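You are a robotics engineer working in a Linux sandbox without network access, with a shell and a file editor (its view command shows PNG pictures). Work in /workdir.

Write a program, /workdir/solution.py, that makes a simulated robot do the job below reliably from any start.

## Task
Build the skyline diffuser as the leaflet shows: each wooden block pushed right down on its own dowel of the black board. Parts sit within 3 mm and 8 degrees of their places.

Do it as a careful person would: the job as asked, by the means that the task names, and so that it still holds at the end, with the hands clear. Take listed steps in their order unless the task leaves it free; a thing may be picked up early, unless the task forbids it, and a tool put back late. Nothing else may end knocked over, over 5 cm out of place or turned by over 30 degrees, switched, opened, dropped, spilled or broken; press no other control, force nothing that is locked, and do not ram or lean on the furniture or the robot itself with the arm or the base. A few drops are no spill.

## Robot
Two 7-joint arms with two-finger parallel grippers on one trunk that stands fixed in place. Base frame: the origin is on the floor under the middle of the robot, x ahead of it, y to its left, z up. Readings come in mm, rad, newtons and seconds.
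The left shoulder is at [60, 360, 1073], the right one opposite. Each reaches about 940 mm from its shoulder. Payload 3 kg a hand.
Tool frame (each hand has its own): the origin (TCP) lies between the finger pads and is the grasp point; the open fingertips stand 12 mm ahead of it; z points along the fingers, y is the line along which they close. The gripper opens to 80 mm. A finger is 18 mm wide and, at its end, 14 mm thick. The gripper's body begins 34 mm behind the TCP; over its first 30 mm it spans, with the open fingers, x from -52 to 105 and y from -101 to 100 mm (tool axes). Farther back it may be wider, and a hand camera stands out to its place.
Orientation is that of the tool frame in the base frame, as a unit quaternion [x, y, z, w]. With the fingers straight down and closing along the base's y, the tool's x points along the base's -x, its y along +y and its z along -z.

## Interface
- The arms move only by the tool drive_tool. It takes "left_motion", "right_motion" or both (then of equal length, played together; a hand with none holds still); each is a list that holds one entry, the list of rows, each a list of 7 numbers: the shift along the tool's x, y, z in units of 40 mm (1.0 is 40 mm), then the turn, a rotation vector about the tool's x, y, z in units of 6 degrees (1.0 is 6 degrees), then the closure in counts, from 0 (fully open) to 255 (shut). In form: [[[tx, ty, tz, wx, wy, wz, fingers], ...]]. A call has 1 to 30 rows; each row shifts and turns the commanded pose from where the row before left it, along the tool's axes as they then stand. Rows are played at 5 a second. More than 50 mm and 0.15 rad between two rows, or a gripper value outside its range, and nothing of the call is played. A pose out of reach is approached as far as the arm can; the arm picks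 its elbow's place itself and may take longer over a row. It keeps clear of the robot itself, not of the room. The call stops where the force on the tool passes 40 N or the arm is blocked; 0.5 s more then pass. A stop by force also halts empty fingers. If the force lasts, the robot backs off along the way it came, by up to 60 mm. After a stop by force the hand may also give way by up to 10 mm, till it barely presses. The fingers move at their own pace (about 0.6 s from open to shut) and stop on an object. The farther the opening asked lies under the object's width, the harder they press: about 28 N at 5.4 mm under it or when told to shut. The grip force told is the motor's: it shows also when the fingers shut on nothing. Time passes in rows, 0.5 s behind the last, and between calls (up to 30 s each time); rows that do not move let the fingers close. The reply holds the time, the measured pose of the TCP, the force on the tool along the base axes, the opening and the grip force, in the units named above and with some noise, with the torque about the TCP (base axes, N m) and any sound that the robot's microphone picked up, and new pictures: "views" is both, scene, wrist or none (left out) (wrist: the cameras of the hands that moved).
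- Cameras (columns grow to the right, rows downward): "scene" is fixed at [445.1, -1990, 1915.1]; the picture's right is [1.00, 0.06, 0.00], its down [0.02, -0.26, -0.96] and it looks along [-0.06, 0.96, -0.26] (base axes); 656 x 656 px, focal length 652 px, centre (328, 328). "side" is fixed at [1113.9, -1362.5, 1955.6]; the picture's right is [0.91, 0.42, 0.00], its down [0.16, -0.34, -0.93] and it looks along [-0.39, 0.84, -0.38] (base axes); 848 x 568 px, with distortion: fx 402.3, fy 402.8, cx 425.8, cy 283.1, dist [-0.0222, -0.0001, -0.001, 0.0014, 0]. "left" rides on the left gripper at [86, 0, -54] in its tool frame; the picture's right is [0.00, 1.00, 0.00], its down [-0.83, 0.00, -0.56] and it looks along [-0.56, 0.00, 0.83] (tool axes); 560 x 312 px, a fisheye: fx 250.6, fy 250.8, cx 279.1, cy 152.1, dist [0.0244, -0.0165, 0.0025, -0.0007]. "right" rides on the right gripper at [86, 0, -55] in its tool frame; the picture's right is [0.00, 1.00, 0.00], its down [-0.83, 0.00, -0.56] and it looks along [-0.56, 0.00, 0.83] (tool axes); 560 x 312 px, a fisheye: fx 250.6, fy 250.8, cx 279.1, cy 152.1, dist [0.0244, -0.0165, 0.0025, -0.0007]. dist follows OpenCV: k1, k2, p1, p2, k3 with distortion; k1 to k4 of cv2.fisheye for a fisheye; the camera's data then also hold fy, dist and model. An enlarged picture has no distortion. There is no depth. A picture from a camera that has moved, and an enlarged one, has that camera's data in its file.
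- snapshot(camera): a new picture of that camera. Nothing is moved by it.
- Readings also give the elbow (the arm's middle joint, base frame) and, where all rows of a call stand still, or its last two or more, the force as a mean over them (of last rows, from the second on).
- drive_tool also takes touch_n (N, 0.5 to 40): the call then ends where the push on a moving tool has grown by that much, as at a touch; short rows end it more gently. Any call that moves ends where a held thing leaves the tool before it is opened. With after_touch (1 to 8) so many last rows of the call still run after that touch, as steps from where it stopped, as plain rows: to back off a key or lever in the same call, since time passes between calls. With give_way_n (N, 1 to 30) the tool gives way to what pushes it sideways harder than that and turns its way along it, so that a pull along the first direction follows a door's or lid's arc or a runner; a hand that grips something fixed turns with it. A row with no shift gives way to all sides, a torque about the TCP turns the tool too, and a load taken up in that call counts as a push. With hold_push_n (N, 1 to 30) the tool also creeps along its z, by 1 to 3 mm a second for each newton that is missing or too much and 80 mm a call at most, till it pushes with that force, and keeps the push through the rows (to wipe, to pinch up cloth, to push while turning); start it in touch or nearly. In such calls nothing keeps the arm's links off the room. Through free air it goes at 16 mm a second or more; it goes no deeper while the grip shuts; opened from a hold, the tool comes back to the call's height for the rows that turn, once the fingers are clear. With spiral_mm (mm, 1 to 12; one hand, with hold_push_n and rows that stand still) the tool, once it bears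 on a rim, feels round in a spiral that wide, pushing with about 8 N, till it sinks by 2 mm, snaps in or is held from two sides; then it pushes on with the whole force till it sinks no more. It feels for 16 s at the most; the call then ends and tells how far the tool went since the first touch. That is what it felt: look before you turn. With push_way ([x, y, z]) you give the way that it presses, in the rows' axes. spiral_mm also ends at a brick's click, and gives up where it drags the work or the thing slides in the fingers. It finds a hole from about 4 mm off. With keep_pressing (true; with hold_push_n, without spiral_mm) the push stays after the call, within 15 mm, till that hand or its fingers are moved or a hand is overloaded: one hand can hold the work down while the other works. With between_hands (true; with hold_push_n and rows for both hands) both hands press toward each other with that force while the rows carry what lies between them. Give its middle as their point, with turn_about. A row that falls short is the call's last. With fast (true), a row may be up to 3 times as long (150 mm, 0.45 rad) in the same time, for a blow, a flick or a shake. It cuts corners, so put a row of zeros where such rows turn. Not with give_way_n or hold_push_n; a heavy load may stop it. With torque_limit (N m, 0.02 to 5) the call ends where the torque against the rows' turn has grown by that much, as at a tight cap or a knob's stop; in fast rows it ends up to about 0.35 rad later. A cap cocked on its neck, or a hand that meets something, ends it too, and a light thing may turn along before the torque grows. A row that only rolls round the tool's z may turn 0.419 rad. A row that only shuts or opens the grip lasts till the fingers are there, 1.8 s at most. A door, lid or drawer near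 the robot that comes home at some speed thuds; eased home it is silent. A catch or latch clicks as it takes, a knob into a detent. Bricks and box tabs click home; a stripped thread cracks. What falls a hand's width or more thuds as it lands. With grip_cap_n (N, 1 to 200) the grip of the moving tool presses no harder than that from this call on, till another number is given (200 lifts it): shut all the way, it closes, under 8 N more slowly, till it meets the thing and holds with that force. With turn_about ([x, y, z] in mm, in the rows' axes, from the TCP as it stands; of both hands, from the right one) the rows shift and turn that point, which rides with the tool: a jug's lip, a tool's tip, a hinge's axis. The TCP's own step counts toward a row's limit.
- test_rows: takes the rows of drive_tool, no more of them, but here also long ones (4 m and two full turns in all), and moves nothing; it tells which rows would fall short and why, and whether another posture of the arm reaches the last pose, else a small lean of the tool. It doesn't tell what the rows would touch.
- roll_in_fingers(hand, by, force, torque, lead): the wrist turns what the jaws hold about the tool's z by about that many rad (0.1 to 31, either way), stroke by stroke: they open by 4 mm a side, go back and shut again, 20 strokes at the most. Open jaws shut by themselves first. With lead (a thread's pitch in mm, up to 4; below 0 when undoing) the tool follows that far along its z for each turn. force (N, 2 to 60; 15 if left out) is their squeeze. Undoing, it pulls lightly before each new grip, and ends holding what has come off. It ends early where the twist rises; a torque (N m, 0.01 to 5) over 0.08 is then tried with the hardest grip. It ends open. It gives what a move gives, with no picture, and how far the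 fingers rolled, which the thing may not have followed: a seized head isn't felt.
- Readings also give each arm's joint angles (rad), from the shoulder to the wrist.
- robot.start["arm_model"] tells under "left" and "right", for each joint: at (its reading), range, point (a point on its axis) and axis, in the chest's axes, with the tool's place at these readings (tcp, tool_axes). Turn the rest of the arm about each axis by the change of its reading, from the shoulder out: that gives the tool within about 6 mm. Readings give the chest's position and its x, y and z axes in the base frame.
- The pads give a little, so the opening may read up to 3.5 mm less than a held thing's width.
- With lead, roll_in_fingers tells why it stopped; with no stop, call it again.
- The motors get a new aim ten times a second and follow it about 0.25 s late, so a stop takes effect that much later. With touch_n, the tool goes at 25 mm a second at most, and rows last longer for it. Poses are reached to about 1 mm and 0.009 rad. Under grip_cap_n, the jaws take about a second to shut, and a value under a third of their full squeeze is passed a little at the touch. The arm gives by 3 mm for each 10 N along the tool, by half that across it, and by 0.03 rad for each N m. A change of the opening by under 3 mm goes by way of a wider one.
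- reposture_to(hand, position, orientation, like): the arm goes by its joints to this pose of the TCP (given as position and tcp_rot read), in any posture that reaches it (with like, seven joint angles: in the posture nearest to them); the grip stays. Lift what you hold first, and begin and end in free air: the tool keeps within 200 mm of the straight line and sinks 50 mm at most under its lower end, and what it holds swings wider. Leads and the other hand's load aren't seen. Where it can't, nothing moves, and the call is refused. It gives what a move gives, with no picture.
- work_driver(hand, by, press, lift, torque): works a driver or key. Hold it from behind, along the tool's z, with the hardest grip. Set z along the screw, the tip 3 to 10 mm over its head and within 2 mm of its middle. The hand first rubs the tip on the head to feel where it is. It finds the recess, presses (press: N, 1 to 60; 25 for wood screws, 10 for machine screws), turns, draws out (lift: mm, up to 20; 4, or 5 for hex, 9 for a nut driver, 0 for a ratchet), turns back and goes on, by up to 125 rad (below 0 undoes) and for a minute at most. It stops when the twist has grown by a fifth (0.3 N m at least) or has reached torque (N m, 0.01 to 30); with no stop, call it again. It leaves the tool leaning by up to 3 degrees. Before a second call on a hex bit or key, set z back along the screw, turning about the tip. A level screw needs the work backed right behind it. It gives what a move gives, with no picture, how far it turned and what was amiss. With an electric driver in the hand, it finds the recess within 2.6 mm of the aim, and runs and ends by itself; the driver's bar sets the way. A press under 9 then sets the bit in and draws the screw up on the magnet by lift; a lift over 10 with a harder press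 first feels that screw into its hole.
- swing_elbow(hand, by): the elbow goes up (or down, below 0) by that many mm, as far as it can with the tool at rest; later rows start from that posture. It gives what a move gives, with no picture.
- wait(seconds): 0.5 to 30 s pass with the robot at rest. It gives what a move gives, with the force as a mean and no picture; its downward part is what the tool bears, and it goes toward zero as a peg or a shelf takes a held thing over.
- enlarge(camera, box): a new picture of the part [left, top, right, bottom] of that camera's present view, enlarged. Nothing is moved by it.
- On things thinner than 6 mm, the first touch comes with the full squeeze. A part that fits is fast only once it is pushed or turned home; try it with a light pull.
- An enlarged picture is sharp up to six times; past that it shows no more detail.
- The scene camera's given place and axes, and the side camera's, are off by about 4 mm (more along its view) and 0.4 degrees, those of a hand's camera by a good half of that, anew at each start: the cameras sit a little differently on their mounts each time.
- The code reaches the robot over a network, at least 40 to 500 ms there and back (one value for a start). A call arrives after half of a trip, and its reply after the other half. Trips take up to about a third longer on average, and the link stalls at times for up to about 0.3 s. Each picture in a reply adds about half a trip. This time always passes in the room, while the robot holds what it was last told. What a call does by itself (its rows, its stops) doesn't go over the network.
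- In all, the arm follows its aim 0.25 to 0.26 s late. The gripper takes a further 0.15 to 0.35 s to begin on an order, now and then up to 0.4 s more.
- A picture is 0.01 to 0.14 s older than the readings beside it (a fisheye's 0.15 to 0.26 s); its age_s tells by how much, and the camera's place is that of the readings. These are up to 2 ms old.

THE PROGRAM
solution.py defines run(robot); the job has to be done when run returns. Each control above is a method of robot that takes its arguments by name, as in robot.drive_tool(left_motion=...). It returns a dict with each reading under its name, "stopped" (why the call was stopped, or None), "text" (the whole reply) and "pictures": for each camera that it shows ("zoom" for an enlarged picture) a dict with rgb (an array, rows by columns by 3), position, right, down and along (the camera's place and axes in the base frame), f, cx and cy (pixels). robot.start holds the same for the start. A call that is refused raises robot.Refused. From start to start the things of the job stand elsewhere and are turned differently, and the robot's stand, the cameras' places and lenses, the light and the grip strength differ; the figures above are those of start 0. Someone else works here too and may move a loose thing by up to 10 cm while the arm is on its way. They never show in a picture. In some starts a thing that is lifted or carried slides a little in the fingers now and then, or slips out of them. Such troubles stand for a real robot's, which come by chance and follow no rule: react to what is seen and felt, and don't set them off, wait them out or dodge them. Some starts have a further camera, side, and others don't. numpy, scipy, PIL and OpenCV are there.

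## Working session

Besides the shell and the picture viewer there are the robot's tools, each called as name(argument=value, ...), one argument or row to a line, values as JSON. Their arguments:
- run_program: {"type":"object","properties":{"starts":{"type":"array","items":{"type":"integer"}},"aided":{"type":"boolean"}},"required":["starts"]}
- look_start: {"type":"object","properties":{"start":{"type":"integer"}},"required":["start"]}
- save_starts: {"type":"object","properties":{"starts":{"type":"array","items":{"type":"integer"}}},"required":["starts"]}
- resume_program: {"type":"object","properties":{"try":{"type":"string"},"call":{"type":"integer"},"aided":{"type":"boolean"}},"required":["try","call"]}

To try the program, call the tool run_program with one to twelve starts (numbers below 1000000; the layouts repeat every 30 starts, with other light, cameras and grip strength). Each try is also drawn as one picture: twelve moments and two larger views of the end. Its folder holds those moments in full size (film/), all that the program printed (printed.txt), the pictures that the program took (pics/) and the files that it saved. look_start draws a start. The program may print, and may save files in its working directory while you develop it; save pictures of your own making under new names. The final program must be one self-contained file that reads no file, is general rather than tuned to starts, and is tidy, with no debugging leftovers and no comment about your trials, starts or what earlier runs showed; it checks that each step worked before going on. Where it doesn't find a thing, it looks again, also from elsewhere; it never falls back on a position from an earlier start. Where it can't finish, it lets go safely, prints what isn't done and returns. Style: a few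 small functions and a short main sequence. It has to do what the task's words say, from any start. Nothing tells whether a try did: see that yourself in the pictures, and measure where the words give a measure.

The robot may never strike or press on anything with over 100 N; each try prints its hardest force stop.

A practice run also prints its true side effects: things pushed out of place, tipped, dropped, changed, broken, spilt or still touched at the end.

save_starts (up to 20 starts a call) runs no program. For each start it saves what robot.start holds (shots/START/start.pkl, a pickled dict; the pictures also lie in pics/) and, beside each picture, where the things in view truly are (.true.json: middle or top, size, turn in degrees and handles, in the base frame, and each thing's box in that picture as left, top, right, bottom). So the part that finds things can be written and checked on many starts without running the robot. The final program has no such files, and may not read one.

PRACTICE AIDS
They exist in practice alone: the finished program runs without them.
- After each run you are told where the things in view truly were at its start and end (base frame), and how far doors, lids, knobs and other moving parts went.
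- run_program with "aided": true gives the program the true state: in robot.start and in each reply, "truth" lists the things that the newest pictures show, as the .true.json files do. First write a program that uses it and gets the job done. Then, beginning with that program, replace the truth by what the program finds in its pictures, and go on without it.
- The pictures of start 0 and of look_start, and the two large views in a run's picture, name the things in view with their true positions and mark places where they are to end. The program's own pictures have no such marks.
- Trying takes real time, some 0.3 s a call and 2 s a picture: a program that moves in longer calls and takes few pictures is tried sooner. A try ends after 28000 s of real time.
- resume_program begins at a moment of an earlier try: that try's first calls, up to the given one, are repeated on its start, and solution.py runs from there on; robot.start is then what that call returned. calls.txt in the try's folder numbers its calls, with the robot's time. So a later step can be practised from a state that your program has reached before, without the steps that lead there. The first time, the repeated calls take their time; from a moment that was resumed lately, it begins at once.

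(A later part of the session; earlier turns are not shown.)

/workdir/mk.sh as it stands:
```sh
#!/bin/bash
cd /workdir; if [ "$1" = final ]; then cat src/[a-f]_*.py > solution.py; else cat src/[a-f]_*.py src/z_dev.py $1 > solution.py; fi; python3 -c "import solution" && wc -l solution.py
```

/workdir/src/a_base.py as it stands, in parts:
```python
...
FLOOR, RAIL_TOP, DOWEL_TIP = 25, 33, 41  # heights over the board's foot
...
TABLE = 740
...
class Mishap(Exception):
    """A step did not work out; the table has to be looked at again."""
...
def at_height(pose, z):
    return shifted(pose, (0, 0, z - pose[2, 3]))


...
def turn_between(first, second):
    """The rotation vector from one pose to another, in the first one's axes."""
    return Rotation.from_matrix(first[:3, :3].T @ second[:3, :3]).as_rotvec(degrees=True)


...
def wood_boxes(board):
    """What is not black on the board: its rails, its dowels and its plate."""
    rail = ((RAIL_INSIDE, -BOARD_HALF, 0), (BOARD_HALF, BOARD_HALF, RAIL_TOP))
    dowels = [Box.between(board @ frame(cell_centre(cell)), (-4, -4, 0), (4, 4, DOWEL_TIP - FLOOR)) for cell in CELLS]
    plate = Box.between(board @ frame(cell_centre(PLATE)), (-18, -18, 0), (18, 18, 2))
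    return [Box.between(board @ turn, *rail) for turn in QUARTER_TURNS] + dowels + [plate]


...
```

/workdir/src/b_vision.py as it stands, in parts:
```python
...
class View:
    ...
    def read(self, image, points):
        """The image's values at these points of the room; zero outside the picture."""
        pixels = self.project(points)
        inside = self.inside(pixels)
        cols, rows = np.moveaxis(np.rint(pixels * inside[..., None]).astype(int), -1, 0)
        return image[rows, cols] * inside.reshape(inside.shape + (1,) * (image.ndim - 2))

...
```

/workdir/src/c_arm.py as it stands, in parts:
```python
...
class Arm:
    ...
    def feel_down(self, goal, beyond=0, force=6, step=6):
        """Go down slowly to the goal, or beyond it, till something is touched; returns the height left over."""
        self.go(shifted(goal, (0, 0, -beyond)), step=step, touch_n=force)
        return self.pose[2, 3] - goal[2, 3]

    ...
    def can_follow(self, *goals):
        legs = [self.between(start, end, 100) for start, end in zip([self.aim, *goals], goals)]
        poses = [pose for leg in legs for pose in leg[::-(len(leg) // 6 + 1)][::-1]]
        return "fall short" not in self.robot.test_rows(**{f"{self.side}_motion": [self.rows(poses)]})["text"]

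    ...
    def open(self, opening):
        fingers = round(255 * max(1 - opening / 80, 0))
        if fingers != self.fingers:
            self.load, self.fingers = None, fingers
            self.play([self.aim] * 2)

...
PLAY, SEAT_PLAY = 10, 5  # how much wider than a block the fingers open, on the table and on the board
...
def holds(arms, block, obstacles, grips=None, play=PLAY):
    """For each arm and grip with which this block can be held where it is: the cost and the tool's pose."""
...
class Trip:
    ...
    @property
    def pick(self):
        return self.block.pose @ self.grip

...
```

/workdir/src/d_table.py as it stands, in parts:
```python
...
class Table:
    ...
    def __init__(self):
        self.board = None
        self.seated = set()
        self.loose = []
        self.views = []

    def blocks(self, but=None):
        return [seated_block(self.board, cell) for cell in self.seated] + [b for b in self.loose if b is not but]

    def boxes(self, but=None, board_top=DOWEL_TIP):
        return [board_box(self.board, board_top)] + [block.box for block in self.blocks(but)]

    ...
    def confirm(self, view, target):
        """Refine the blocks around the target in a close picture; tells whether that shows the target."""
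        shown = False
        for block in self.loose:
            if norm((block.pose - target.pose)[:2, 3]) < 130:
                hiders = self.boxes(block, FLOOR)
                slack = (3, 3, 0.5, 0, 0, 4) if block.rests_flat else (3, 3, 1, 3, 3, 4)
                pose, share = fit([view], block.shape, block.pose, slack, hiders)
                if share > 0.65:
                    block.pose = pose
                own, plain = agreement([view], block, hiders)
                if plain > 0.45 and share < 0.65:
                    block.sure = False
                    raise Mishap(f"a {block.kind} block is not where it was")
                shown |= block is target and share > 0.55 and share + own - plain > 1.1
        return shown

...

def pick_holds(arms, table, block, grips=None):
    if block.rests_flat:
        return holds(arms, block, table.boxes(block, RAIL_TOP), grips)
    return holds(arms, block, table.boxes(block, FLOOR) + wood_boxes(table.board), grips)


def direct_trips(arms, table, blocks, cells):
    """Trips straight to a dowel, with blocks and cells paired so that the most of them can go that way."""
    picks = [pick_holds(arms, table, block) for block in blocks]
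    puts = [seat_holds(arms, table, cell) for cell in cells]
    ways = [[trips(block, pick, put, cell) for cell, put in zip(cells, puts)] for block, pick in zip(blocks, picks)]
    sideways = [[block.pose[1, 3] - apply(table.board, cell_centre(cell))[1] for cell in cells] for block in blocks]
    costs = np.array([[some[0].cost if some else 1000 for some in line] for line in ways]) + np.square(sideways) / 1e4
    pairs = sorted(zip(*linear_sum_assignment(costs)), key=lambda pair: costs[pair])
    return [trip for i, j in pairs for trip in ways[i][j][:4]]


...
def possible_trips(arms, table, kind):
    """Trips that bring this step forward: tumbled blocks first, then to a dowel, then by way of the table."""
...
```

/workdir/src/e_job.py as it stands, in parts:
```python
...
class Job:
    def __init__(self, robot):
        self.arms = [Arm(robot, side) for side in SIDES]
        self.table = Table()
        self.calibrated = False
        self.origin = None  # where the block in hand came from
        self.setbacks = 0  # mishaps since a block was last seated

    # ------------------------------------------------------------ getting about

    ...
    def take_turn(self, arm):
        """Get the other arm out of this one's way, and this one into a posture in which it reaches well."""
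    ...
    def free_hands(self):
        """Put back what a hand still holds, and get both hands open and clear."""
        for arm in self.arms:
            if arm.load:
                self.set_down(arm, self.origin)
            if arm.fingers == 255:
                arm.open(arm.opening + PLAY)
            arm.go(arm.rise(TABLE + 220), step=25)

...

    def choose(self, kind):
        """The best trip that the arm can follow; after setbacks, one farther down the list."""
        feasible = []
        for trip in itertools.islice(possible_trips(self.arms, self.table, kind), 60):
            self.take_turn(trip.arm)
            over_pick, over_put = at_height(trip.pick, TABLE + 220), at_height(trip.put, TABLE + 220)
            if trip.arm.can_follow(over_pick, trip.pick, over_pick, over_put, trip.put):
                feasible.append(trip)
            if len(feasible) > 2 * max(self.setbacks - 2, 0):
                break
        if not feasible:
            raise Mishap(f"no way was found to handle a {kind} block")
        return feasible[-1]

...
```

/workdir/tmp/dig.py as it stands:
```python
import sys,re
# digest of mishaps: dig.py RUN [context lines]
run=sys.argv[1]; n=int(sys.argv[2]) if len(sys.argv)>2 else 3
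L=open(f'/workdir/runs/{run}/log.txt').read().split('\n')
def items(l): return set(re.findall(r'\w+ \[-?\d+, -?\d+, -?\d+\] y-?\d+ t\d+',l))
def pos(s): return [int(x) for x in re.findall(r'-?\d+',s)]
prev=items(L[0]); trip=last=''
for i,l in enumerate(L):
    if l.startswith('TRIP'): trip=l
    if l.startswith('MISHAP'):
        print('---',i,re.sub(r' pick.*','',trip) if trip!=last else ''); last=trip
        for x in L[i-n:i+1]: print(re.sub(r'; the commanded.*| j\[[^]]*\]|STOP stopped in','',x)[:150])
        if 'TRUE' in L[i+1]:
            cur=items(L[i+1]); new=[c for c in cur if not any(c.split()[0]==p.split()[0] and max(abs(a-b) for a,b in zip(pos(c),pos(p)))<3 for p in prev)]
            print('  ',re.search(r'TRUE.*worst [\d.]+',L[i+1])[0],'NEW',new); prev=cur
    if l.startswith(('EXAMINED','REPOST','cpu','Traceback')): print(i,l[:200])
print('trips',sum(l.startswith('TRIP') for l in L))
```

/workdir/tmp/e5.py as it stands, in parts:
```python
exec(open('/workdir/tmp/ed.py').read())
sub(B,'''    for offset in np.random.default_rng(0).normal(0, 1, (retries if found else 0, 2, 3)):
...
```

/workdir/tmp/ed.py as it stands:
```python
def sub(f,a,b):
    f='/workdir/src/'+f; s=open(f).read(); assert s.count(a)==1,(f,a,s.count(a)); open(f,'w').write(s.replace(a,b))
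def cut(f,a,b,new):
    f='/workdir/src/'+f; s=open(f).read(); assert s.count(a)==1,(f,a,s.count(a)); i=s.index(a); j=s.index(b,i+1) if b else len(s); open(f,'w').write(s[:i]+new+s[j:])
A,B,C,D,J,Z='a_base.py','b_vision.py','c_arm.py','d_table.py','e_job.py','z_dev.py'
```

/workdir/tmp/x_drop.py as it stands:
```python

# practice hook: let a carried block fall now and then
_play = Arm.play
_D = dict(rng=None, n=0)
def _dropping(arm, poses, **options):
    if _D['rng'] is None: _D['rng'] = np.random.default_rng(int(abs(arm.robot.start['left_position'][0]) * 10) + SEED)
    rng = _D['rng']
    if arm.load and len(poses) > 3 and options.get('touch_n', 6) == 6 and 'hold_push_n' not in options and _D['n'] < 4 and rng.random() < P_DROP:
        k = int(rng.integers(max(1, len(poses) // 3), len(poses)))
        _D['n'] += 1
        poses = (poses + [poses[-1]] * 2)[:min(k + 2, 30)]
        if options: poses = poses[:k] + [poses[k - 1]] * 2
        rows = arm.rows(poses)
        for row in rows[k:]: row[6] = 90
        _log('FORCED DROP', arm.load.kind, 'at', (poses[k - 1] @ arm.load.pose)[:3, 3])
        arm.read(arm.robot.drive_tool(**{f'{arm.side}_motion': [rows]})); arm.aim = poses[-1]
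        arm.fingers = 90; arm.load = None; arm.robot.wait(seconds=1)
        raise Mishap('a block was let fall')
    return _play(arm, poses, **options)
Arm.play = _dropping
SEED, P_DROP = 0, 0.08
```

View /workdir/tmp/a.png

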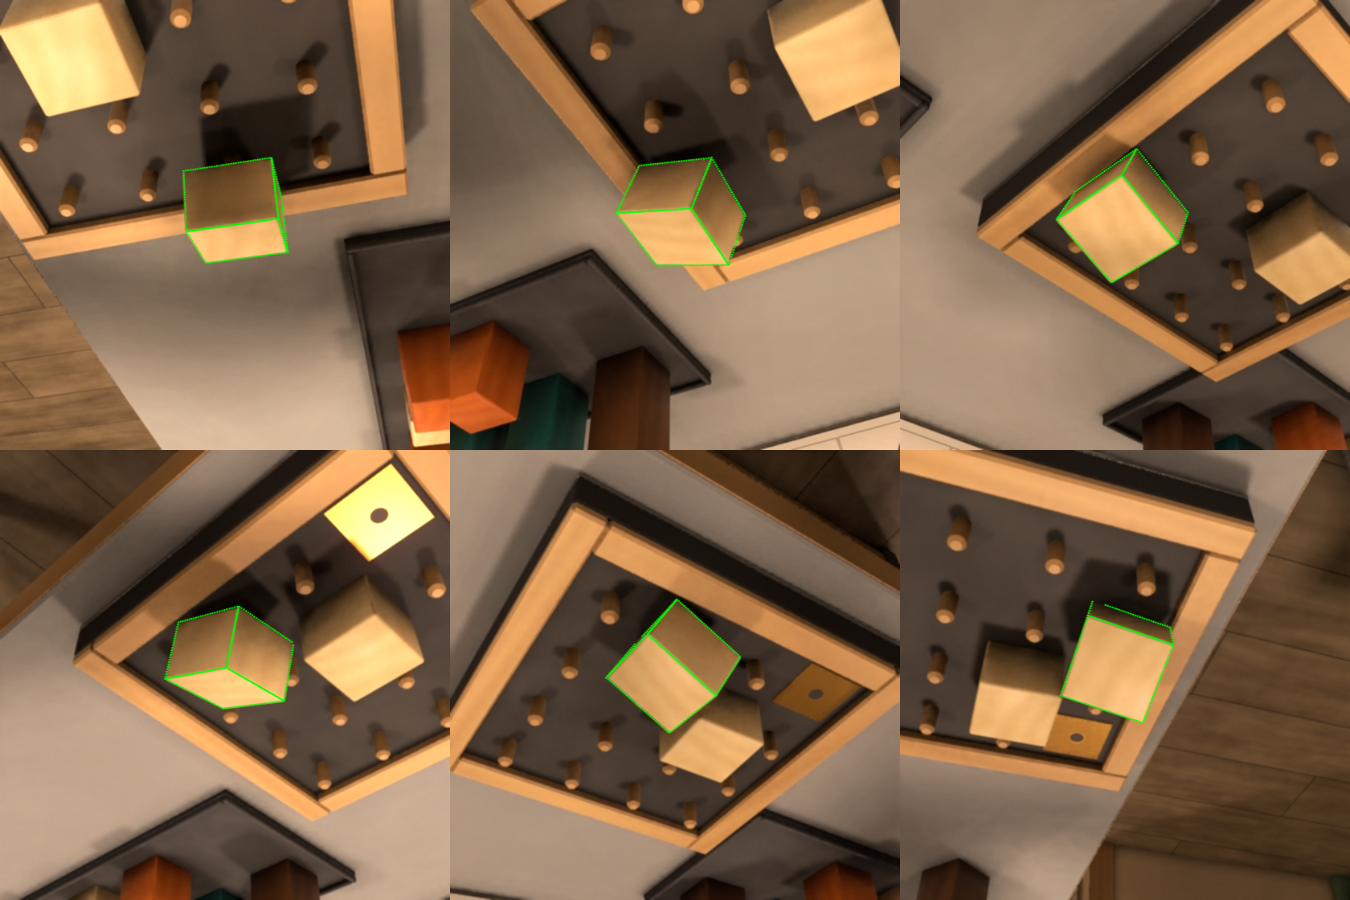

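```bash
cd /workdir; export OMP_NUM_THREADS=1 OPENBLAS_NUM_THREADS=1
cat > tmp/e6.py <<'E'
exec(open('/workdir/tmp/ed.py').read())
sub(D,'''        self.views = []

''','''        self.views = []
        self.tried = []  # the tool's poses at the picks since a block was last seated

''')
cut(D,"def pick_holds(","def direct_trips(",'''def pick_holds(arms, table, block, grips=None):
    """The holds on a loose block; those like one that has been tried more than once cost more."""
    def repeats(tool):
        return sum(norm((tool - other)[:3, 3]) < 20 and norm(turn_between(tool, other)) < 25 for other in table.tried)

    if block.rests_flat:
        found = holds(arms, block, table.boxes(block, RAIL_TOP), grips)
    else:
        found = holds(arms, block, table.boxes(block, FLOOR) + wood_boxes(table.board), grips)
    return {key: (cost + 60 * max(repeats(tool) - 1, 0), tool) for key, (cost, tool) in found.items()}


''')
cut(J,"    def choose(self, kind):","    def pick(self",'''    def choose(self, kind):
        """The best trip that the arm can follow."""
        for trip in itertools.islice(possible_trips(self.arms, self.table, kind), 60):
            self.take_turn(trip.arm)
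            over_pick, over_put = at_height(trip.pick, TABLE + 220), at_height(trip.put, TABLE + 220)
            if trip.arm.can_follow(over_pick, trip.pick, over_pick, over_put, trip.put):
                return trip
        raise Mishap(f"no way was found to handle a {kind} block")

''')
sub(J,'''        block.sure = False
        arm.open(width''','''        block.sure = False
        self.table.tried.append(trip.pick)
        arm.open(width''')
sub(J,'''        self.setbacks = 0

    def add_block''','''        self.setbacks, self.table.tried = 0, []

    def add_block''')
sub(J,'''            if arm.load:
                arm.feel_down(at_height(arm.aim, TABLE), force=4)
            arm.open(arm.opening + PLAY)''','''            if arm.load:
                arm.load = None
                arm.feel_down(at_height(arm.aim, TABLE), force=4)
            arm.open(arm.opening + PLAY)''')
E
python3 tmp/e6.py; (python3 tmp/t3.py 0 > tmp/o0 &  python3 tmp/t3.py 1 > tmp/o1; wait); cat tmp/o0 tmp/o1 | cut -c1-150; ./mk.sh tmp/x_drop.py
```

```text
Still running in the background as job /tmp/bash_jobs.1000/a925d99e1c5b (pid 30222).
```

```bash
cat /tmp/bash_jobs.1000/a925d99e1c5b/std*
```

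```text
0 ok maxcost 41 c:b[680 399] 62
2 ok maxcost 43 c:b[680 540] c:o[ 650 -265] 74
4 ok maxcost 42 c:b[800 469] b:t[680 260] 66
6 ok maxcost 91 c:c[649 295] c:b[770 540] c:o[ 679 -125] b:t[ 680 -194] 89
8 ok maxcost 52 c:o[650 260] b:t[ 680 -230] 62
10 ok maxcost 41 c:o[770 470] c:o[ 680 -194] b:t[ 679 -230] 51
12 ok maxcost 43 c:o[650 295] c:b[770 540] c:o[ 680 -160] 39
14 ok maxcost 73 c:b[770 504] 27
16 ok maxcost 82 c:c[ 649 -299] c:b[800 470] 34
18 ok maxcost 39 c:b[680 470] c:o[ 650 -335] 35
20 ok maxcost 37 c:o[650 260] c:b[769 505] c:o[ 649 -229] 57
22 ok maxcost 45 c:b[770 505] 58
24 ok maxcost 45 c:o[ 650 -229] c:b[769 505] 70
26 ok maxcost 39  52
28 ok maxcost 39 c:o[ 650 -265] c:b[770 504] b:t[680 260] 70
1 ok maxcost 34 c:o[649 364] c:b[769 505] c:o[ 680 -195] b:t[ 679 -230] 102
3 ok maxcost 36 c:b[770 505] c:o[ 650 -300] b:t[680 259] 79
5 ok maxcost 84 c:o[ 650 -230] 61
7 ok maxcost 39 c:b[800 470] c:o[ 649 -300] 70
9 ok maxcost 38 c:b[770 505] c:o[ 650 -230] 70
11 ok maxcost 37 c:o[650 260] c:b[770 504] c:o[ 650 -300] b:t[ 680 -230] 43
13 ok maxcost 40 c:o[ 650 -230] 27
15 ok maxcost 47 c:b[680 540] c:o[ 650 -230] 33
17 ok maxcost 46 c:b[770 505] b:t[ 680 -229] 32
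19 ok maxcost 38 c:o[650 364] c:b[680 575] b:t[ 680 -124] 36
21 ok maxcost 93 c:o[650 295] c:o[ 650 -195] 60
23 ok maxcost 44 c:o[650 225] c:b[770 469] 73
25 ok maxcost 44 c:o[800 575] 56
27 ok maxcost 37 c:o[800 470] 57
29 ok maxcost 38 c:o[680 435] c:b[800 505] c:o[ 650 -230] b:t[680 259] 82
1467 solution.py
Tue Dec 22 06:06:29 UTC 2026
```

run_program(
  starts=[4,9,10,11,12,13,14],
  aided=true,
)

```text
start 4: the program ran to its end; ended at 1518 s after 629 calls; force stops 0; side effects: none; picture: runs/016_start4/film.png
truly, at the start (base frame, mm): dowel board middle [819.0, -5.0, 760.0], turned -88.0 degrees; cream block middle [773.0, 187.0, 760.0], turned -90.0 degrees; cream block middle [770.0, -185.0, 760.0], turned -89.0 degrees; cream block middle [773.0, 331.0, 760.0], turned -90.0 degrees; cream block middle [773.0, -329.0, 760.0], turned -89.0 degrees; orange block middle [771.0, -257.0, 772.0], turned -89.0 degrees; orange block middle [773.0, 259.0, 772.0], turned -90.0 degrees; orange block middle [774.0, -401.0, 772.0], turned -89.0 degrees; brown block middle [669.0, 360.0, 780.0], turned -44.0 degrees; brown block middle [847.0, 187.0, 785.0], turned -90.0 degrees; brown block middle [844.0, -183.0, 785.0], turned -89.0 degrees; brown block middle [847.0, 331.0, 785.0], turned -90.0 degrees; teal block middle [847.0, -327.0, 797.0], turned -89.0 degrees; teal block middle [845.0, -255.0, 797.0], turned -89.0 degrees; teal block middle [847.0, 259.0, 797.0], turned -90.0 degrees; teal block middle [848.0, -399.0, 797.0], turned -89.0 degrees
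truly, at the end (base frame, mm): dowel board middle [664.0, -7.0, 760.0], turned -88.0 degrees; cream block middle [643.0, 13.0, 780.0], turned -89.0 degrees; cream block middle [603.0, -30.0, 780.0], turned -88.0 degrees; cream block middle [683.0, 56.0, 780.0], turned -87.0 degrees; cream block middle [729.0, -67.0, 780.0], turned -88.0 degrees; orange block middle [727.0, -26.0, 792.0], turned 2.0 degrees; orange block middle [684.0, 14.0, 792.0], turned -88.0 degrees; orange block middle [646.0, -70.0, 792.0], turned -88.0 degrees; brown block middle [726.0, 16.0, 805.0], turned 3.0 degrees; brown block middle [686.0, -27.0, 805.0], turned 1.0 degrees; brown block middle [604.0, -71.0, 805.0], turned -88.0 degrees; brown block middle [641.0, 55.0, 805.0], turned -177.0 degrees; teal block middle [644.0, -29.0, 817.0], turned -88.0 degrees; teal block middle [601.0, 12.0, 817.0], turned -88.0 degrees; teal block middle [724.0, 57.0, 817.0], turned -179.0 degrees; teal block middle [687.0, -69.0, 817.0], turned 2.0 degrees
Looking again, since a block was let fall.
Looking again, since a block was let fall.
Looking again, since a block was let fall.
Looking again, since a block was let fall.
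All blocks are down on their dowels.
END (15, 0.8, 3097)

start 9: the program ran to its end; ended at 1268 s after 546 calls; force stops 0; side effects: none; picture: runs/016_start9/film.png
truly, at the start (base frame, mm): dowel board middle [791.0, -2.0, 760.0], turned -93.0 degrees; cream block middle [773.0, 187.0, 760.0], turned -90.0 degrees; cream block middle [773.0, -167.0, 760.0], turned -90.0 degrees; cream block middle [773.0, 331.0, 760.0], turned -90.0 degrees; cream block middle [773.0, -311.0, 760.0], turned -90.0 degrees; orange block middle [773.0, -239.0, 772.0], turned -90.0 degrees; orange block middle [773.0, 259.0, 772.0], turned -90.0 degrees; orange block middle [773.0, -383.0, 772.0], turned -90.0 degrees; brown block middle [783.0, 398.0, 785.0], turned 163.0 degrees; brown block middle [847.0, 187.0, 785.0], turned -90.0 degrees; brown block middle [847.0, -167.0, 785.0], turned -90.0 degrees; brown block middle [847.0, 331.0, 785.0], turned -90.0 degrees; teal block middle [847.0, -311.0, 797.0], turned -90.0 degrees; teal block middle [847.0, -239.0, 797.0], turned -90.0 degrees; teal block middle [847.0, 259.0, 797.0], turned -90.0 degrees; teal block middle [847.0, -383.0, 797.0], turned -90.0 degrees
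truly, at the end (base frame, mm): dowel board middle [665.0, -4.0, 760.0], turned -93.0 degrees; cream block middle [646.0, 18.0, 780.0], turned -90.0 degrees; cream block middle [602.0, -21.0, 780.0], turned -94.0 degrees; cream block middle [689.0, 57.0, 780.0], turned -93.0 degrees; cream block middle [725.0, -69.0, 780.0], turned -92.0 degrees; orange block middle [641.0, -65.0, 792.0], turned -95.0 degrees; orange block middle [687.0, 16.0, 792.0], turned -93.0 degrees; orange block middle [727.0, -28.0, 792.0], turned -3.0 degrees; brown block middle [648.0, 60.0, 805.0], turned 177.0 degrees; brown block middle [685.0, -25.0, 805.0], turned -93.0 degrees; brown block middle [600.0, -63.0, 805.0], turned -93.0 degrees; brown block middle [729.0, 14.0, 805.0], turned 176.0 degrees; teal block middle [644.0, -23.0, 817.0], turned -92.0 degrees; teal block middle [604.0, 20.0, 817.0], turned -92.0 degrees; teal block middle [731.0, 55.0, 817.0], turned 177.0 degrees; teal block middle [683.0, -67.0, 817.0], turned -2.0 degrees
Looking again, since a block was let fall.
Looking again, since a block slipped out of the fingers.
Looking again, since a block was let fall.
Looking again, since a block was let fall.
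Looking again, since a block slipped out of the fingers.
All blocks are down on their dowels.
END (15, 1.2, 2445)

start 10: the program ran to its end; ended at 1649 s after 680 calls; force stops 0; side effects: none; picture: runs/016_start10/film.png
truly, at the start (base frame, mm): dowel board middle [821.0, 21.0, 760.0], turned -87.0 degrees; cream block middle [773.0, 187.0, 760.0], turned -90.0 degrees; cream block middle [773.0, -167.0, 760.0], turned -90.0 degrees; cream block middle [773.0, 331.0, 760.0], turned -90.0 degrees; cream block middle [773.0, -311.0, 760.0], turned -90.0 degrees; orange block middle [773.0, -239.0, 772.0], turned -90.0 degrees; orange block middle [773.0, 259.0, 772.0], turned -90.0 degrees; orange block middle [773.0, -383.0, 772.0], turned -90.0 degrees; brown block middle [646.0, 347.0, 780.0], turned 96.0 degrees; brown block middle [847.0, 187.0, 785.0], turned -90.0 degrees; brown block middle [847.0, -167.0, 785.0], turned -90.0 degrees; brown block middle [847.0, 331.0, 785.0], turned -90.0 degrees; teal block middle [847.0, -311.0, 797.0], turned -90.0 degrees; teal block middle [847.0, -239.0, 797.0], turned -90.0 degrees; teal block middle [847.0, 259.0, 797.0], turned -90.0 degrees; teal block middle [847.0, -383.0, 797.0], turned -90.0 degrees
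truly, at the end (base frame, mm): dowel board middle [665.0, 21.0, 760.0], turned -86.0 degrees; cream block middle [643.0, 40.0, 780.0], turned -86.0 degrees; cream block middle [604.0, -4.0, 780.0], turned -87.0 degrees; cream block middle [682.0, 85.0, 780.0], turned -87.0 degrees; cream block middle [731.0, -37.0, 780.0], turned -87.0 degrees; orange block middle [728.0, 4.0, 792.0], turned 4.0 degrees; orange block middle [684.0, 43.0, 792.0], turned -86.0 degrees; orange block middle [648.0, -42.0, 792.0], turned -86.0 degrees; brown block middle [726.0, 46.0, 805.0], turned 93.0 degrees; brown block middle [687.0, 1.0, 805.0], turned -86.0 degrees; brown block middle [607.0, -45.0, 805.0], turned -86.0 degrees; brown block middle [640.0, 82.0, 805.0], turned -176.0 degrees; teal block middle [645.0, -1.0, 817.0], turned -86.0 degrees; teal block middle [601.0, 38.0, 817.0], turned -86.0 degrees; teal block middle [723.0, 87.0, 817.0], turned -176.0 degrees; teal block middle [689.0, -40.0, 817.0], turned 4.0 degrees
Looking again, since a block was let fall.
Looking again, since a block was let fall.
Looking again, since the orange block is not between the fingers.
Looking again, since a block was let fall.
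Looking again, since a block was let fall.
Looking again, since the hand met something beside the block.
All blocks are down on their dowels.
END (15, 1.2, 3439)

start 11: the program ran to its end; ended at 1272 s after 530 calls; force stops 0; side effects: none; picture: runs/016_start11/film.png
truly, at the start (base frame, mm): dowel board middle [844.0, 8.0, 760.0], turned -87.0 degrees; cream block middle [773.0, 187.0, 760.0], turned -90.0 degrees; cream block middle [768.0, -164.0, 760.0], turned -87.0 degrees; cream block middle [773.0, 331.0, 760.0], turned -90.0 degrees; cream block middle [774.0, -308.0, 760.0], turned -87.0 degrees; orange block middle [771.0, -236.0, 772.0], turned -87.0 degrees; orange block middle [773.0, 259.0, 772.0], turned -90.0 degrees; orange block middle [778.0, -379.0, 772.0], turned -87.0 degrees; brown block middle [773.0, 403.0, 785.0], turned -90.0 degrees; brown block middle [847.0, 187.0, 785.0], turned -90.0 degrees; brown block middle [842.0, -160.0, 785.0], turned -87.0 degrees; brown block middle [847.0, 331.0, 785.0], turned -90.0 degrees; teal block middle [848.0, -304.0, 797.0], turned -87.0 degrees; teal block middle [845.0, -232.0, 797.0], turned -87.0 degrees; teal block middle [847.0, 259.0, 797.0], turned -90.0 degrees; teal block middle [852.0, -376.0, 797.0], turned -87.0 degrees
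truly, at the end (base frame, mm): dowel board middle [663.0, 8.0, 760.0], turned -87.0 degrees; cream block middle [641.0, 27.0, 780.0], turned -87.0 degrees; cream block middle [602.0, -16.0, 780.0], turned -87.0 degrees; cream block middle [680.0, 72.0, 780.0], turned -86.0 degrees; cream block middle [729.0, -50.0, 780.0], turned -87.0 degrees; orange block middle [727.0, -9.0, 792.0], turned 3.0 degrees; orange block middle [682.0, 30.0, 792.0], turned -87.0 degrees; orange block middle [646.0, -55.0, 792.0], turned -86.0 degrees; brown block middle [724.0, 32.0, 805.0], turned -86.0 degrees; brown block middle [685.0, -12.0, 805.0], turned -88.0 degrees; brown block middle [604.0, -57.0, 805.0], turned -87.0 degrees; brown block middle [639.0, 69.0, 805.0], turned 93.0 degrees; teal block middle [643.0, -14.0, 817.0], turned -88.0 degrees; teal block middle [600.0, 25.0, 817.0], turned -85.0 degrees; teal block middle [721.0, 74.0, 817.0], turned -176.0 degrees; teal block middle [687.0, -53.0, 817.0], turned 3.0 degrees
Looking again, since a block was let fall.
Looking again, since a block was let fall.
Looking again, since a block was let fall.
Looking again, since a block was let fall.
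All blocks are down on their dowels.
END (15, 1.2, 2747)

start 12: the program ran to its end; ended at 1724 s after 739 calls; force stops 0; side effects: none; picture: runs/016_start12/film.png
truly, at the start (base frame, mm): dowel board middle [806.0, 73.0, 760.0], turned -86.0 degrees; cream block middle [773.0, 237.0, 760.0], turned -90.0 degrees; cream block middle [780.0, -124.0, 760.0], turned -40.0 degrees; cream block middle [773.0, 381.0, 760.0], turned -90.0 degrees; cream block middle [773.0, -261.0, 760.0], turned -90.0 degrees; orange block middle [773.0, -189.0, 772.0], turned -90.0 degrees; orange block middle [773.0, 309.0, 772.0], turned -90.0 degrees; orange block middle [773.0, -333.0, 772.0], turned -90.0 degrees; brown block middle [773.0, 453.0, 785.0], turned -90.0 degrees; brown block middle [847.0, 237.0, 785.0], turned -90.0 degrees; brown block middle [847.0, -117.0, 785.0], turned -90.0 degrees; brown block middle [847.0, 381.0, 785.0], turned -90.0 degrees; teal block middle [847.0, -261.0, 797.0], turned -90.0 degrees; teal block middle [847.0, -189.0, 797.0], turned -90.0 degrees; teal block middle [847.0, 309.0, 797.0], turned -90.0 degrees; teal block middle [847.0, -333.0, 797.0], turned -90.0 degrees
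truly, at the end (base frame, mm): dowel board middle [663.0, 74.0, 760.0], turned -86.0 degrees; cream block middle [641.0, 93.0, 780.0], turned 94.0 degrees; cream block middle [730.0, 16.0, 780.0], turned 3.0 degrees; cream block middle [603.0, 49.0, 780.0], turned -85.0 degrees; cream block middle [680.0, 138.0, 780.0], turned 4.0 degrees; orange block middle [727.0, 58.0, 792.0], turned 4.0 degrees; orange block middle [683.0, 96.0, 792.0], turned -86.0 degrees; orange block middle [647.0, 10.0, 792.0], turned -86.0 degrees; brown block middle [638.0, 135.0, 805.0], turned -86.0 degrees; brown block middle [686.0, 55.0, 805.0], turned -86.0 degrees; brown block middle [606.0, 7.0, 805.0], turned -86.0 degrees; brown block middle [724.0, 99.0, 805.0], turned -176.0 degrees; teal block middle [644.0, 52.0, 817.0], turned -86.0 degrees; teal block middle [600.0, 90.0, 817.0], turned -85.0 degrees; teal block middle [721.0, 140.0, 817.0], turned -176.0 degrees; teal block middle [689.0, 13.0, 817.0], turned 5.0 degrees
Looking again, since a block was let fall.
Looking again, since a block was let fall.
Looking again, since a block was let fall.
Looking again, since a block was let fall.
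Looking again, since a block slipped out of the fingers.
Looking again, since a block slipped out of the fingers.
All blocks are down on their dowels.
END (15, 1.1, 3682)

start 13: the program ran to its end; ended at 2028 s after 836 calls; force stops 0; side effects: none; picture: runs/016_start13/film.png
truly, at the start (base frame, mm): dowel board middle [791.0, 53.0, 760.0], turned -93.0 degrees; cream block middle [772.0, 256.0, 760.0], turned -93.0 degrees; cream block middle [774.0, -122.0, 760.0], turned -88.0 degrees; cream block middle [780.0, 400.0, 760.0], turned -93.0 degrees; cream block middle [779.0, -266.0, 760.0], turned -88.0 degrees; orange block middle [776.0, -194.0, 772.0], turned -88.0 degrees; orange block middle [776.0, 328.0, 772.0], turned -93.0 degrees; orange block middle [781.0, -338.0, 772.0], turned -88.0 degrees; brown block middle [654.0, 410.0, 780.0], turned -54.0 degrees; brown block middle [846.0, 252.0, 785.0], turned -93.0 degrees; brown block middle [848.0, -120.0, 785.0], turned -88.0 degrees; brown block middle [854.0, 396.0, 785.0], turned -93.0 degrees; teal block middle [853.0, -264.0, 797.0], turned -88.0 degrees; teal block middle [850.0, -192.0, 797.0], turned -88.0 degrees; teal block middle [850.0, 324.0, 797.0], turned -93.0 degrees; teal block middle [855.0, -336.0, 797.0], turned -88.0 degrees
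truly, at the end (base frame, mm): dowel board middle [664.0, 54.0, 760.0], turned -93.0 degrees; cream block middle [724.0, -11.0, 780.0], turned 177.0 degrees; cream block middle [601.0, 36.0, 780.0], turned -92.0 degrees; cream block middle [688.0, 115.0, 780.0], turned -93.0 degrees; cream block middle [644.0, 76.0, 780.0], turned -93.0 degrees; orange block middle [726.0, 30.0, 792.0], turned -3.0 degrees; orange block middle [686.0, 74.0, 792.0], turned -91.0 degrees; orange block middle [641.0, -7.0, 792.0], turned -93.0 degrees; brown block middle [728.0, 72.0, 805.0], turned -93.0 degrees; brown block middle [684.0, 32.0, 805.0], turned -93.0 degrees; brown block middle [599.0, -5.0, 805.0], turned -93.0 degrees; brown block middle [646.0, 117.0, 805.0], turned -93.0 degrees; teal block middle [643.0, 34.0, 817.0], turned -92.0 degrees; teal block middle [603.0, 78.0, 817.0], turned -93.0 degrees; teal block middle [730.0, 113.0, 817.0], turned 177.0 degrees; teal block middle [682.0, -9.0, 817.0], turned -3.0 degrees
Looking again, since a block was let fall.
Looking again, since a block was let fall.
Looking again, since a block was let fall.
Looking again, since a block was let fall.
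Looking again, since the hand met something beside the block.
Looking again, since the hand met something beside the block.
All blocks are down on their dowels.
END (15, 1.2, 4399)

start 14: the program ran to its end; ended at 1676 s after 651 calls; force stops 0; side effects: none; picture: runs/016_start14/film.png
truly, at the start (base frame, mm): dowel board middle [784.0, 15.0, 760.0], turned -84.0 degrees; cream block middle [775.0, 201.0, 760.0], turned -89.0 degrees; cream block middle [769.0, -169.0, 760.0], turned -86.0 degrees; cream block middle [773.0, 345.0, 760.0], turned -89.0 degrees; cream block middle [779.0, -313.0, 760.0], turned -86.0 degrees; orange block middle [774.0, -241.0, 772.0], turned -86.0 degrees; orange block middle [774.0, 273.0, 772.0], turned -89.0 degrees; orange block middle [784.0, -385.0, 772.0], turned -86.0 degrees; brown block middle [772.0, 417.0, 785.0], turned -89.0 degrees; brown block middle [849.0, 201.0, 785.0], turned -89.0 degrees; brown block middle [843.0, -164.0, 785.0], turned -86.0 degrees; brown block middle [845.0, 368.0, 785.0], turned -12.0 degrees; teal block middle [853.0, -308.0, 797.0], turned -86.0 degrees; teal block middle [848.0, -236.0, 797.0], turned -86.0 degrees; teal block middle [848.0, 273.0, 797.0], turned -89.0 degrees; teal block middle [858.0, -380.0, 797.0], turned -86.0 degrees
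truly, at the end (base frame, mm): dowel board middle [664.0, 16.0, 760.0], turned -84.0 degrees; cream block middle [642.0, 35.0, 780.0], turned -85.0 degrees; cream block middle [605.0, -11.0, 780.0], turned -85.0 degrees; cream block middle [679.0, 80.0, 780.0], turned -83.0 degrees; cream block middle [733.0, -39.0, 780.0], turned -174.0 degrees; orange block middle [729.0, 2.0, 792.0], turned 6.0 degrees; orange block middle [683.0, 39.0, 792.0], turned -85.0 degrees; orange block middle [650.0, -48.0, 792.0], turned -83.0 degrees; brown block middle [637.0, 76.0, 805.0], turned -83.0 degrees; brown block middle [687.0, -2.0, 805.0], turned -84.0 degrees; brown block middle [609.0, -52.0, 805.0], turned -84.0 degrees; brown block middle [724.0, 43.0, 805.0], turned 5.0 degrees; teal block middle [691.0, -44.0, 817.0], turned -84.0 degrees; teal block middle [601.0, 30.0, 817.0], turned -85.0 degrees; teal block middle [720.0, 84.0, 817.0], turned -174.0 degrees; teal block middle [646.0, -7.0, 817.0], turned -85.0 degrees
Looking again, since a block was let fall.
Looking again, since a block was let fall.
Looking again, since a block was let fall.
Looking again, since a block was let fall.
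All blocks are down on their dowels.
END (15, 1.2, 3345)
```

```bash
cd /workdir; ls runs | tail -9; for r in 016_start10 016_start13; do echo "=== $r"; python3 tmp/dig.py $r 4 | cut -c1-190 | tail -48; done
```

```text
015_start7
015_start9
016_start10
016_start11
016_start12
016_start13
016_start14
016_start4
016_start9
=== 016_start10
  held [-1.2 -1.  30.7] change [-1.  -1.  -0.3] [ 0.1 -0.  -1.3] share 1.00
FORCED DROP brown at [650.  225.  906.6]
   c183 478.8 l [649.7, 226.4, 883.6] F[-0.3, 0.0, -0.9] w52.0 g0.0   ['heard: thud']
MISHAP a block was let fall
   TRUE board [665.0, 21.0] 4.0 seated 3 worst 0.5 NEW ['brown [645, 227, 780] y179 t0', 'orange [770, 506, 767] y-90 t0', 'orange [681, -194, 767] y-89 t0']
254 EXAMINED brown [646.  226.4 780.6] y-1.2 t0.1 -> 12 ('brown', '[645.3 226.9 780.4] y-90.8 t0.1', array([-0., -0.,  1.]))
--- 291 TRIP right orange [ 680.8 -194.5  767.5] y90.0 t0.0 -> (0, 2) cost 6
  close True [ 681.3 -194.3  767.7] y90.5 t0.0 share 0.99 own 0.56 plain 0.00
   c236 593.3 r [683.1, -193.2, 787.3] F[0.2, -0.3, 0.7] w39.5 g31.4   
FORCED DROP orange at [668.9 -35.2 838.7]
   c237 598.0 r [665.9, -3.6, 857.2] F[-0.1, 0.2, 0.6] w51.6 g0.1   
MISHAP a block was let fall
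   TRUE board [665.0, 21.0] 4.0 seated 4 worst 0.8 NEW ['orange [656, -15, 798] y-20 t51']
345 EXAMINED orange [655.9 -14.3 799.6] y-19.6 t52.2 -> 11 ('orange', '[655.3 -14.6 798.9] y-19.7 t50.8', array([-0.7,  0.3,  0.6]))
--- 356 TRIP right orange [655.3 -14.6 798.9] y-19.7 t50.8 -> [ 680.  -195.   767.5] y-0.0 t0.0 cost 27
   c286 740.8 r [635.7, -7.5, 917.1] F[0.6, 0.9, 0.3] w49.8 g0.2   
   c287 745.8 r [636.1, -7.1, 815.0] F[-1.2, 0.0, 0.0] w49.8 g0.0 {'touch_n': 6}  
   c288 look #83 r
  close False [654.8 -14.4 798.8] y-19.2 t48.4 share 0.96 own 0.11 plain 0.00
MISHAP the orange block is not between the fingers
   TRUE board [665.0, 21.0] 4.0 seated 4 worst 0.8 NEW []
408 EXAMINED orange [656.6 -14.7 799.1] y-19.5 t50.3 -> 11 ('orange', '[655.5 -14.5 798.9] y-19.7 t50.7', array([-0.7,  0.3,  0.6]))
--- 422 TRIP right orange [655.5 -14.5 798.9] y-19.7 t50.7 -> [ 680.  -195.   767.5] y0.0 t0.0 cost 27
  close True [655.8 -14.9 798.8] y-23.3 t50.6 share 0.99 own 0.25 plain 0.00
   c337 900.4 r [635.4, -7.7, 814.9] F[0.7, -0.8, -0.4] w39.1 g31.7   
FORCED DROP orange at [ 676.1 -157.7  841.5]
   c338 904.2 r [678.3, -195.7, 868.3] F[-0.4, 0.5, -0.3] w51.3 g0.0   
MISHAP a block was let fall
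   TRUE board [665.0, 21.0] 4.0 seated 4 worst 0.8 NEW ['orange [773, -181, 765] y-176 t90']
467 EXAMINED orange [ 773.1 -181.1  765.4] y-23.0 t89.6 -> 11 ('orange', '[ 771.9 -181.4  765.6] y29.8 t89.5', array([1. , 0.2, 0. ]))
--- 640 TRIP right brown [ 847.1 -167.5  785. ] y0.8 t0.4 -> (3, 3) cost 39
  board [663.8  21.3 740. ] y3.5 t0.0 share 0.97 moved [-1.4  0.6]
   c513 1294.8 r [605.0, -45.9, 941.1] F[0.0, 0.4, -0.7] w39.5 g31.8   
FORCED DROP brown at [605.4 -44.6 870.3]
   c514 1297.5 r [604.9, -45.6, 909.3] F[0.3, 1.1, 0.4] w51.5 g0.1   
MISHAP a block was let fall
   TRUE board [665.0, 21.0] 4.0 seated 10 worst 1.0 NEW []
670 EXAMINED brown [928.1 649.  761.4] y145.5 t89.8 -> 5 ('brown', '[646.5 347.6 780.7] y-85.5 t0.5', array([ 0., -0., -1.]))
--- 678 TRIP left brown [646.5 347.6 780.7] y-85.5 t0.5 -> [680. 400. 760.] y-135.0 t90.0 cost 55
   c545 look #158 l
  close True [647.2 346.4 780.3] y-84.2 t0.5 share 1.00 own 0.94 plain 0.06
   c546 1367.5 l [637.2, 345.9, 908.2] F[-0.1, 0.2, 0.0] w49.7 g0.0   
   c547 1369.7 l [637.2, 345.8, 873.4] F[-0.3, 0.0, 0.9] w49.7 g0.0 {'touch_n': 6}  ['left hand out of reach, approached as far as the arm can: row 7 
MISHAP the hand met something beside the block
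   TRUE board [665.0, 21.0] 4.0 seated 10 worst 1.0 NEW []
726 EXAMINED brown [645.8 354.4 779.9] y6.3 t0.9 -> 5 ('brown', '[646.6 347.4 780.3] y96.7 t0.3', array([-0.,  0.,  1.]))
844 cpu 668 peak MB 302
trips 24
=== 016_start13
   c125 313.3 l [648.4, 74.9, 833.1] F[0.8, -0.3, 0.0] w51.7 g0.1   
MISHAP a block was let fall
   TRUE board [664.0, 54.0] -3.0 seated 1 worst 0.6 NEW ['cream [650, 72, 790] y-100 t26']
208 EXAMINED brown [653.1 409.3 781.4] y-53.1 t0.5 -> 14 ('brown', '[653.6 409.9 780.3] y36.0 t0.1', array([0., 0., 1.]))
217 EXAMINED cream [649.6  72.  792.1] y79.8 t25.2 -> 14 ('cream', '[649.3  72.2 791. ] y-5.0 t25.8', array([ 0.4, -0.2,  0.9]))
--- 252 TRIP left cream [651.2 259.4 755. ] y-0.0 t0.0 -> (2, 1) cost 12
  held [-0.2 -0.3 11.7] change [-0.4 -0.3  0.2] [-0.1  0.3 -0.1] share 1.00
  board [664.3  54.6 740. ] y-2.4 t0.0 share 1.00 moved [0.  0.8]
FORCED DROP cream at [639.4  54.6 826.3]
   c200 515.7 l [644.8, 76.9, 837.7] F[-0.1, 0.4, -0.4] w51.7 g0.0   
MISHAP a block was let fall
   TRUE board [664.0, 54.0] -3.0 seated 1 worst 0.6 NEW ['cream [659, 45, 790] y-97 t49']
302 EXAMINED cream [661.4  44.6 791.6] y173.2 t3.7 -> 14 ('cream', '[658.4  45.8 790.2] y-96.7 t49.4', array([ 0.8, -0.1,  0.7]))
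--- 334 TRIP right cream [ 651.2 -160.4  755. ] y-120.0 t0.0 -> (2, 1) cost 15
  close True [ 651.9 -160.4  755.2] y-119.3 t0.0 share 0.99 own 1.00 plain 0.00
   c265 706.3 r [651.8, -160.0, 767.5] F[-0.3, -0.2, -1.2] w39.8 g31.6   
FORCED DROP cream at [644.4 -40.7 826.1]
   c266 709.7 r [644.2, 8.3, 839.3] F[0.3, 0.3, -1.5] w51.5 g0.1   
MISHAP a block was let fall
   TRUE board [664.0, 54.0] -3.0 seated 1 worst 0.6 NEW ['cream [651, -29, 791] y-155 t13']
388 EXAMINED cream [650.6 -29.4 792.2] y116.2 t12.8 -> 14 ('cream', '[649.8 -29.1 791.5] y116.3 t14.2', array([ 0.1, -0.2,  1. ]))
--- 428 TRIP right cream [ 650.2 -159.1  755. ] y120.0 t0.0 -> (2, 1) cost 13
   c337 906.5 r [644.3, 77.1, 811.2] F[-0.9, 1.1, 0.1] w39.6 g30.9   
   c338 907.6 r [644.3, 77.8, 809.3] F[1.0, -0.1, 2.0] w39.6 g30.6 {'touch_n': 8}  row 3 (right hand): touch
FORCED DROP cream at [640.6  54.2 826.1]
   c339 909.8 r [639.6, 53.9, 839.8] F[0.8, 0.1, -0.5] w51.5 g0.1   
MISHAP a block was let fall
   TRUE board [664.0, 54.0] -3.0 seated 1 worst 0.6 NEW ['cream [665, 47, 785] y132 t90']
473 EXAMINED cream [583.1 679.4 753.6] y0.4 t0.7 -> 13 ('brown', '[653.6 409.9 780.3] y36.0 t0.1', array([0., 0., 1.]))
--- 482 TRIP right orange [ 777.5 -195.3  773.2] y92.5 t0.6 -> [ 680.  -160.   767.5] y120.0 t0.0 cost 8
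   c386 look #124 r
  close True [ 776.7 -195.1  773.3] y93.1 t0.6 share 1.00 own 0.94 plain 0.00
   c387 1048.0 r [776.3, -194.9, 882.8] F[-0.6, 0.1, -0.4] w49.7 g0.1   
   c388 1051.8 r [777.1, -193.7, 814.3] F[0.9, 0.2, 0.2] w49.8 g0.5 {'touch_n': 6}  row 13 (right hand): touch
MISHAP the hand met something beside the block
   TRUE board [664.0, 54.0] -3.0 seated 1 worst 0.6 NEW ['orange [790, -167, 772] y-85 t0']
532 EXAMINED orange [ 789.3 -165.8  774.4] y94.9 t0.6 -> 14 ('orange', '[ 790.7 -167.1  772.5] y5.4 t1.1', array([-0., -0.,  1.]))
542 EXAMINED cream [664.2  46.7 786.3] y87.4 t87.9 -> 14 ('cream', '[664.1  46.7 785.4] y-130.3 t89.6', array([ 1., -0., -0.]))
--- 773 TRIP right orange [ 679.5 -405.4  767.5] y0.0 t0.0 -> (2, 3) cost 3
   c620 look #181 r
  close False [ 679.5 -405.4  767.5] y0.0 t0.0 share 0.22 own 0.61 plain 0.11
   c621 1607.8 r [679.6, -405.3, 880.0] F[0.5, -0.6, 0.1] w49.3 g0.1   
   c622 1611.9 r [679.6, -405.9, 807.5] F[0.3, 0.7, -0.3] w49.3 g0.0 {'touch_n': 6}  row 14 (right hand): touch
MISHAP the hand met something beside the block
   TRUE board [664.0, 54.0] -3.0 seated 6 worst 1.2 NEW ['brown [799, 576, 780] y-60 t0', 'orange [679, -401, 771] y-90 t9']
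802 EXAMINED orange [ 680.7 -395.4  772.3] y90.7 t1.7 -> 9 ('orange', '[ 678.1 -400.2  771.2] y-0.0 t9.4', array([0. , 0.2, 1. ]))
1041 cpu 922 peak MB 364
trips 30
```

```bash
cd /workdir; for r in runs/016_*; do echo "$r $(grep -c '^TRIP' $r/log.txt) $(grep '^cpu' $r/log.txt)"; done; grep -h "  held" runs/01[36]_*/log.txt | grep -o "share .*" | sort | uniq -c | head -12; grep -h "^  board" runs/01[36]_*/log.txt | grep -o "share [0-9.]*" | sort | uniq -c | head -12; grep -h "seated?" runs/01[356]_*/log.txt | awk '{print $NF}' | sort | uniq -c
```

```text
runs/016_start10 24 cpu 668 peak MB 302
runs/016_start11 19 cpu 380 peak MB 267
runs/016_start12 26 cpu 682 peak MB 352
runs/016_start13 30 cpu 922 peak MB 364
runs/016_start14 25 cpu 604 peak MB 338
runs/016_start4 22 cpu 535 peak MB 340
runs/016_start9 21 cpu 325 peak MB 263
      2 share 0.82
      1 share 0.87
      2 share 0.92
      4 share 0.93
      9 share 0.94
     10 share 0.95
      9 share 0.96
     10 share 0.97
     31 share 0.98
     73 share 0.99
    147 share 1.00
      1 share 0.49
      1 share 0.52
      1 share 0.60
      2 share 0.61
      1 share 0.64
      1 share 0.65
      1 share 0.66
      4 share 0.67
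      5 share 0.68
      3 share 0.69
      5 share 0.70
      3 share 0.71
    100 False
    278 True
```

```bash
cd /workdir; sed -n 641,692p runs/016_start10/log.txt | grep -v "^   c.*F\[\|look #" | cut -c1-330; sed -n 676,679p runs/016_start10/log.txt | cut -c1-420; echo; grep -n "405\.\+ *767" runs/016_start13/log.txt | cut -c1-200; ls runs/016_start13 | grep "v18[0-9]"
```

```text
MISHAP a block was let fall
  TRUE board [665.0, 21.0] 4.0 seated 10 worst 1.0 brown [646, 347, 780] y96 t0; teal [847, -311, 797] y-90 t0; teal [847, -239, 797] y-90 t0; teal [847, 259, 797] y-90 t0; teal [847, -383, 797] y-90 t0
  board [665.8  21.7 740. ] y3.8 t0.0 share 0.75 moved [2.  0.3]
  board [665.8  21.7 740. ] y3.7 t0.0 share 0.75 moved [-0.2 -0.3]
SURVEY board [665.8  21.7 740. ] y3.7 t0.0 6 + 9 teal [848.  258.3 797.4] y89.6 t0.4; teal [ 846.4 -383.5  797.5] y0.1 t0.4; teal [ 848.6 -310.8  797.9] y0.0 t0.6; teal [ 846.8 -239.9  797.4] y91.3 t0.4; brown [646.5 347.6 780.7] y-85.5 t0.5; brown [928.1 649.  761.4] y145.5 t89.8
EXAMINED brown [928.1 649.  761.4] y145.5 t89.8 -> 5 ('brown', '[646.5 347.6 780.7] y-85.5 t0.5', array([ 0., -0., -1.]))
TRIP left brown [646.5 347.6 780.7] y-85.5 t0.5 -> [680. 400. 760.] y-135.0 t90.0 cost 55 pick [636.5 346.9 796.6] y-175.1 t45.3 put [691.3 388.7 770. ] y135.0 t45.0 cpu 626
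  close True [647.2 346.4 780.3] y-84.2 t0.5 share 1.00 own 0.94 plain 0.06
MISHAP the hand met something beside the block
  TRUE board [665.0, 21.0] 4.0 seated 10 worst 1.0 brown [646, 347, 780] y96 t0; teal [847, -311, 797] y-90 t0; teal [847, -239, 797] y-90 t0; teal [847, 259, 797] y-90 t0; teal [847, -383, 797] y-90 t0
  close True [647.2 346.4 780.3] y-84.2 t0.5 share 1.00 own 0.94 plain 0.06
   c546 1367.5 l [637.2, 345.9, 908.2] F[-0.1, 0.2, 0.0] w49.7 g0.0 j[ 0.8  0.5 -0.9]   
   c547 1369.7 l [637.2, 345.8, 873.4] F[-0.3, 0.0, 0.9] w49.7 g0.0 j[ 0.5  0.5 -0.4] {'touch_n': 6}  ['left hand out of reach, approached as far as the arm can: row 7 (row 7: joint 6 at its end (1 is at the shoulder); short by 6.0 mm and 0.0 rad)']
MISHAP the hand met something beside the block

620:TRIP right orange [ 782.8 -337.7  771.4] y3.6 t2.0 -> [ 680.  -405.   767.5] y0.0 t0.0 cost 6 pick [ 782.1 -337.9  790.9] y-176.6 t21.9 put [ 680. -405.  787.] y-180.0 t20.0 cpu 834
v180_seat.jpg
v181_close.jpg
v182_survey.jpg
v183_survey.jpg
v184_survey.jpg
v185_survey.jpg
v186_survey.jpg
v187_survey.jpg
v188_exam.jpg
v189_exam.jpg
```

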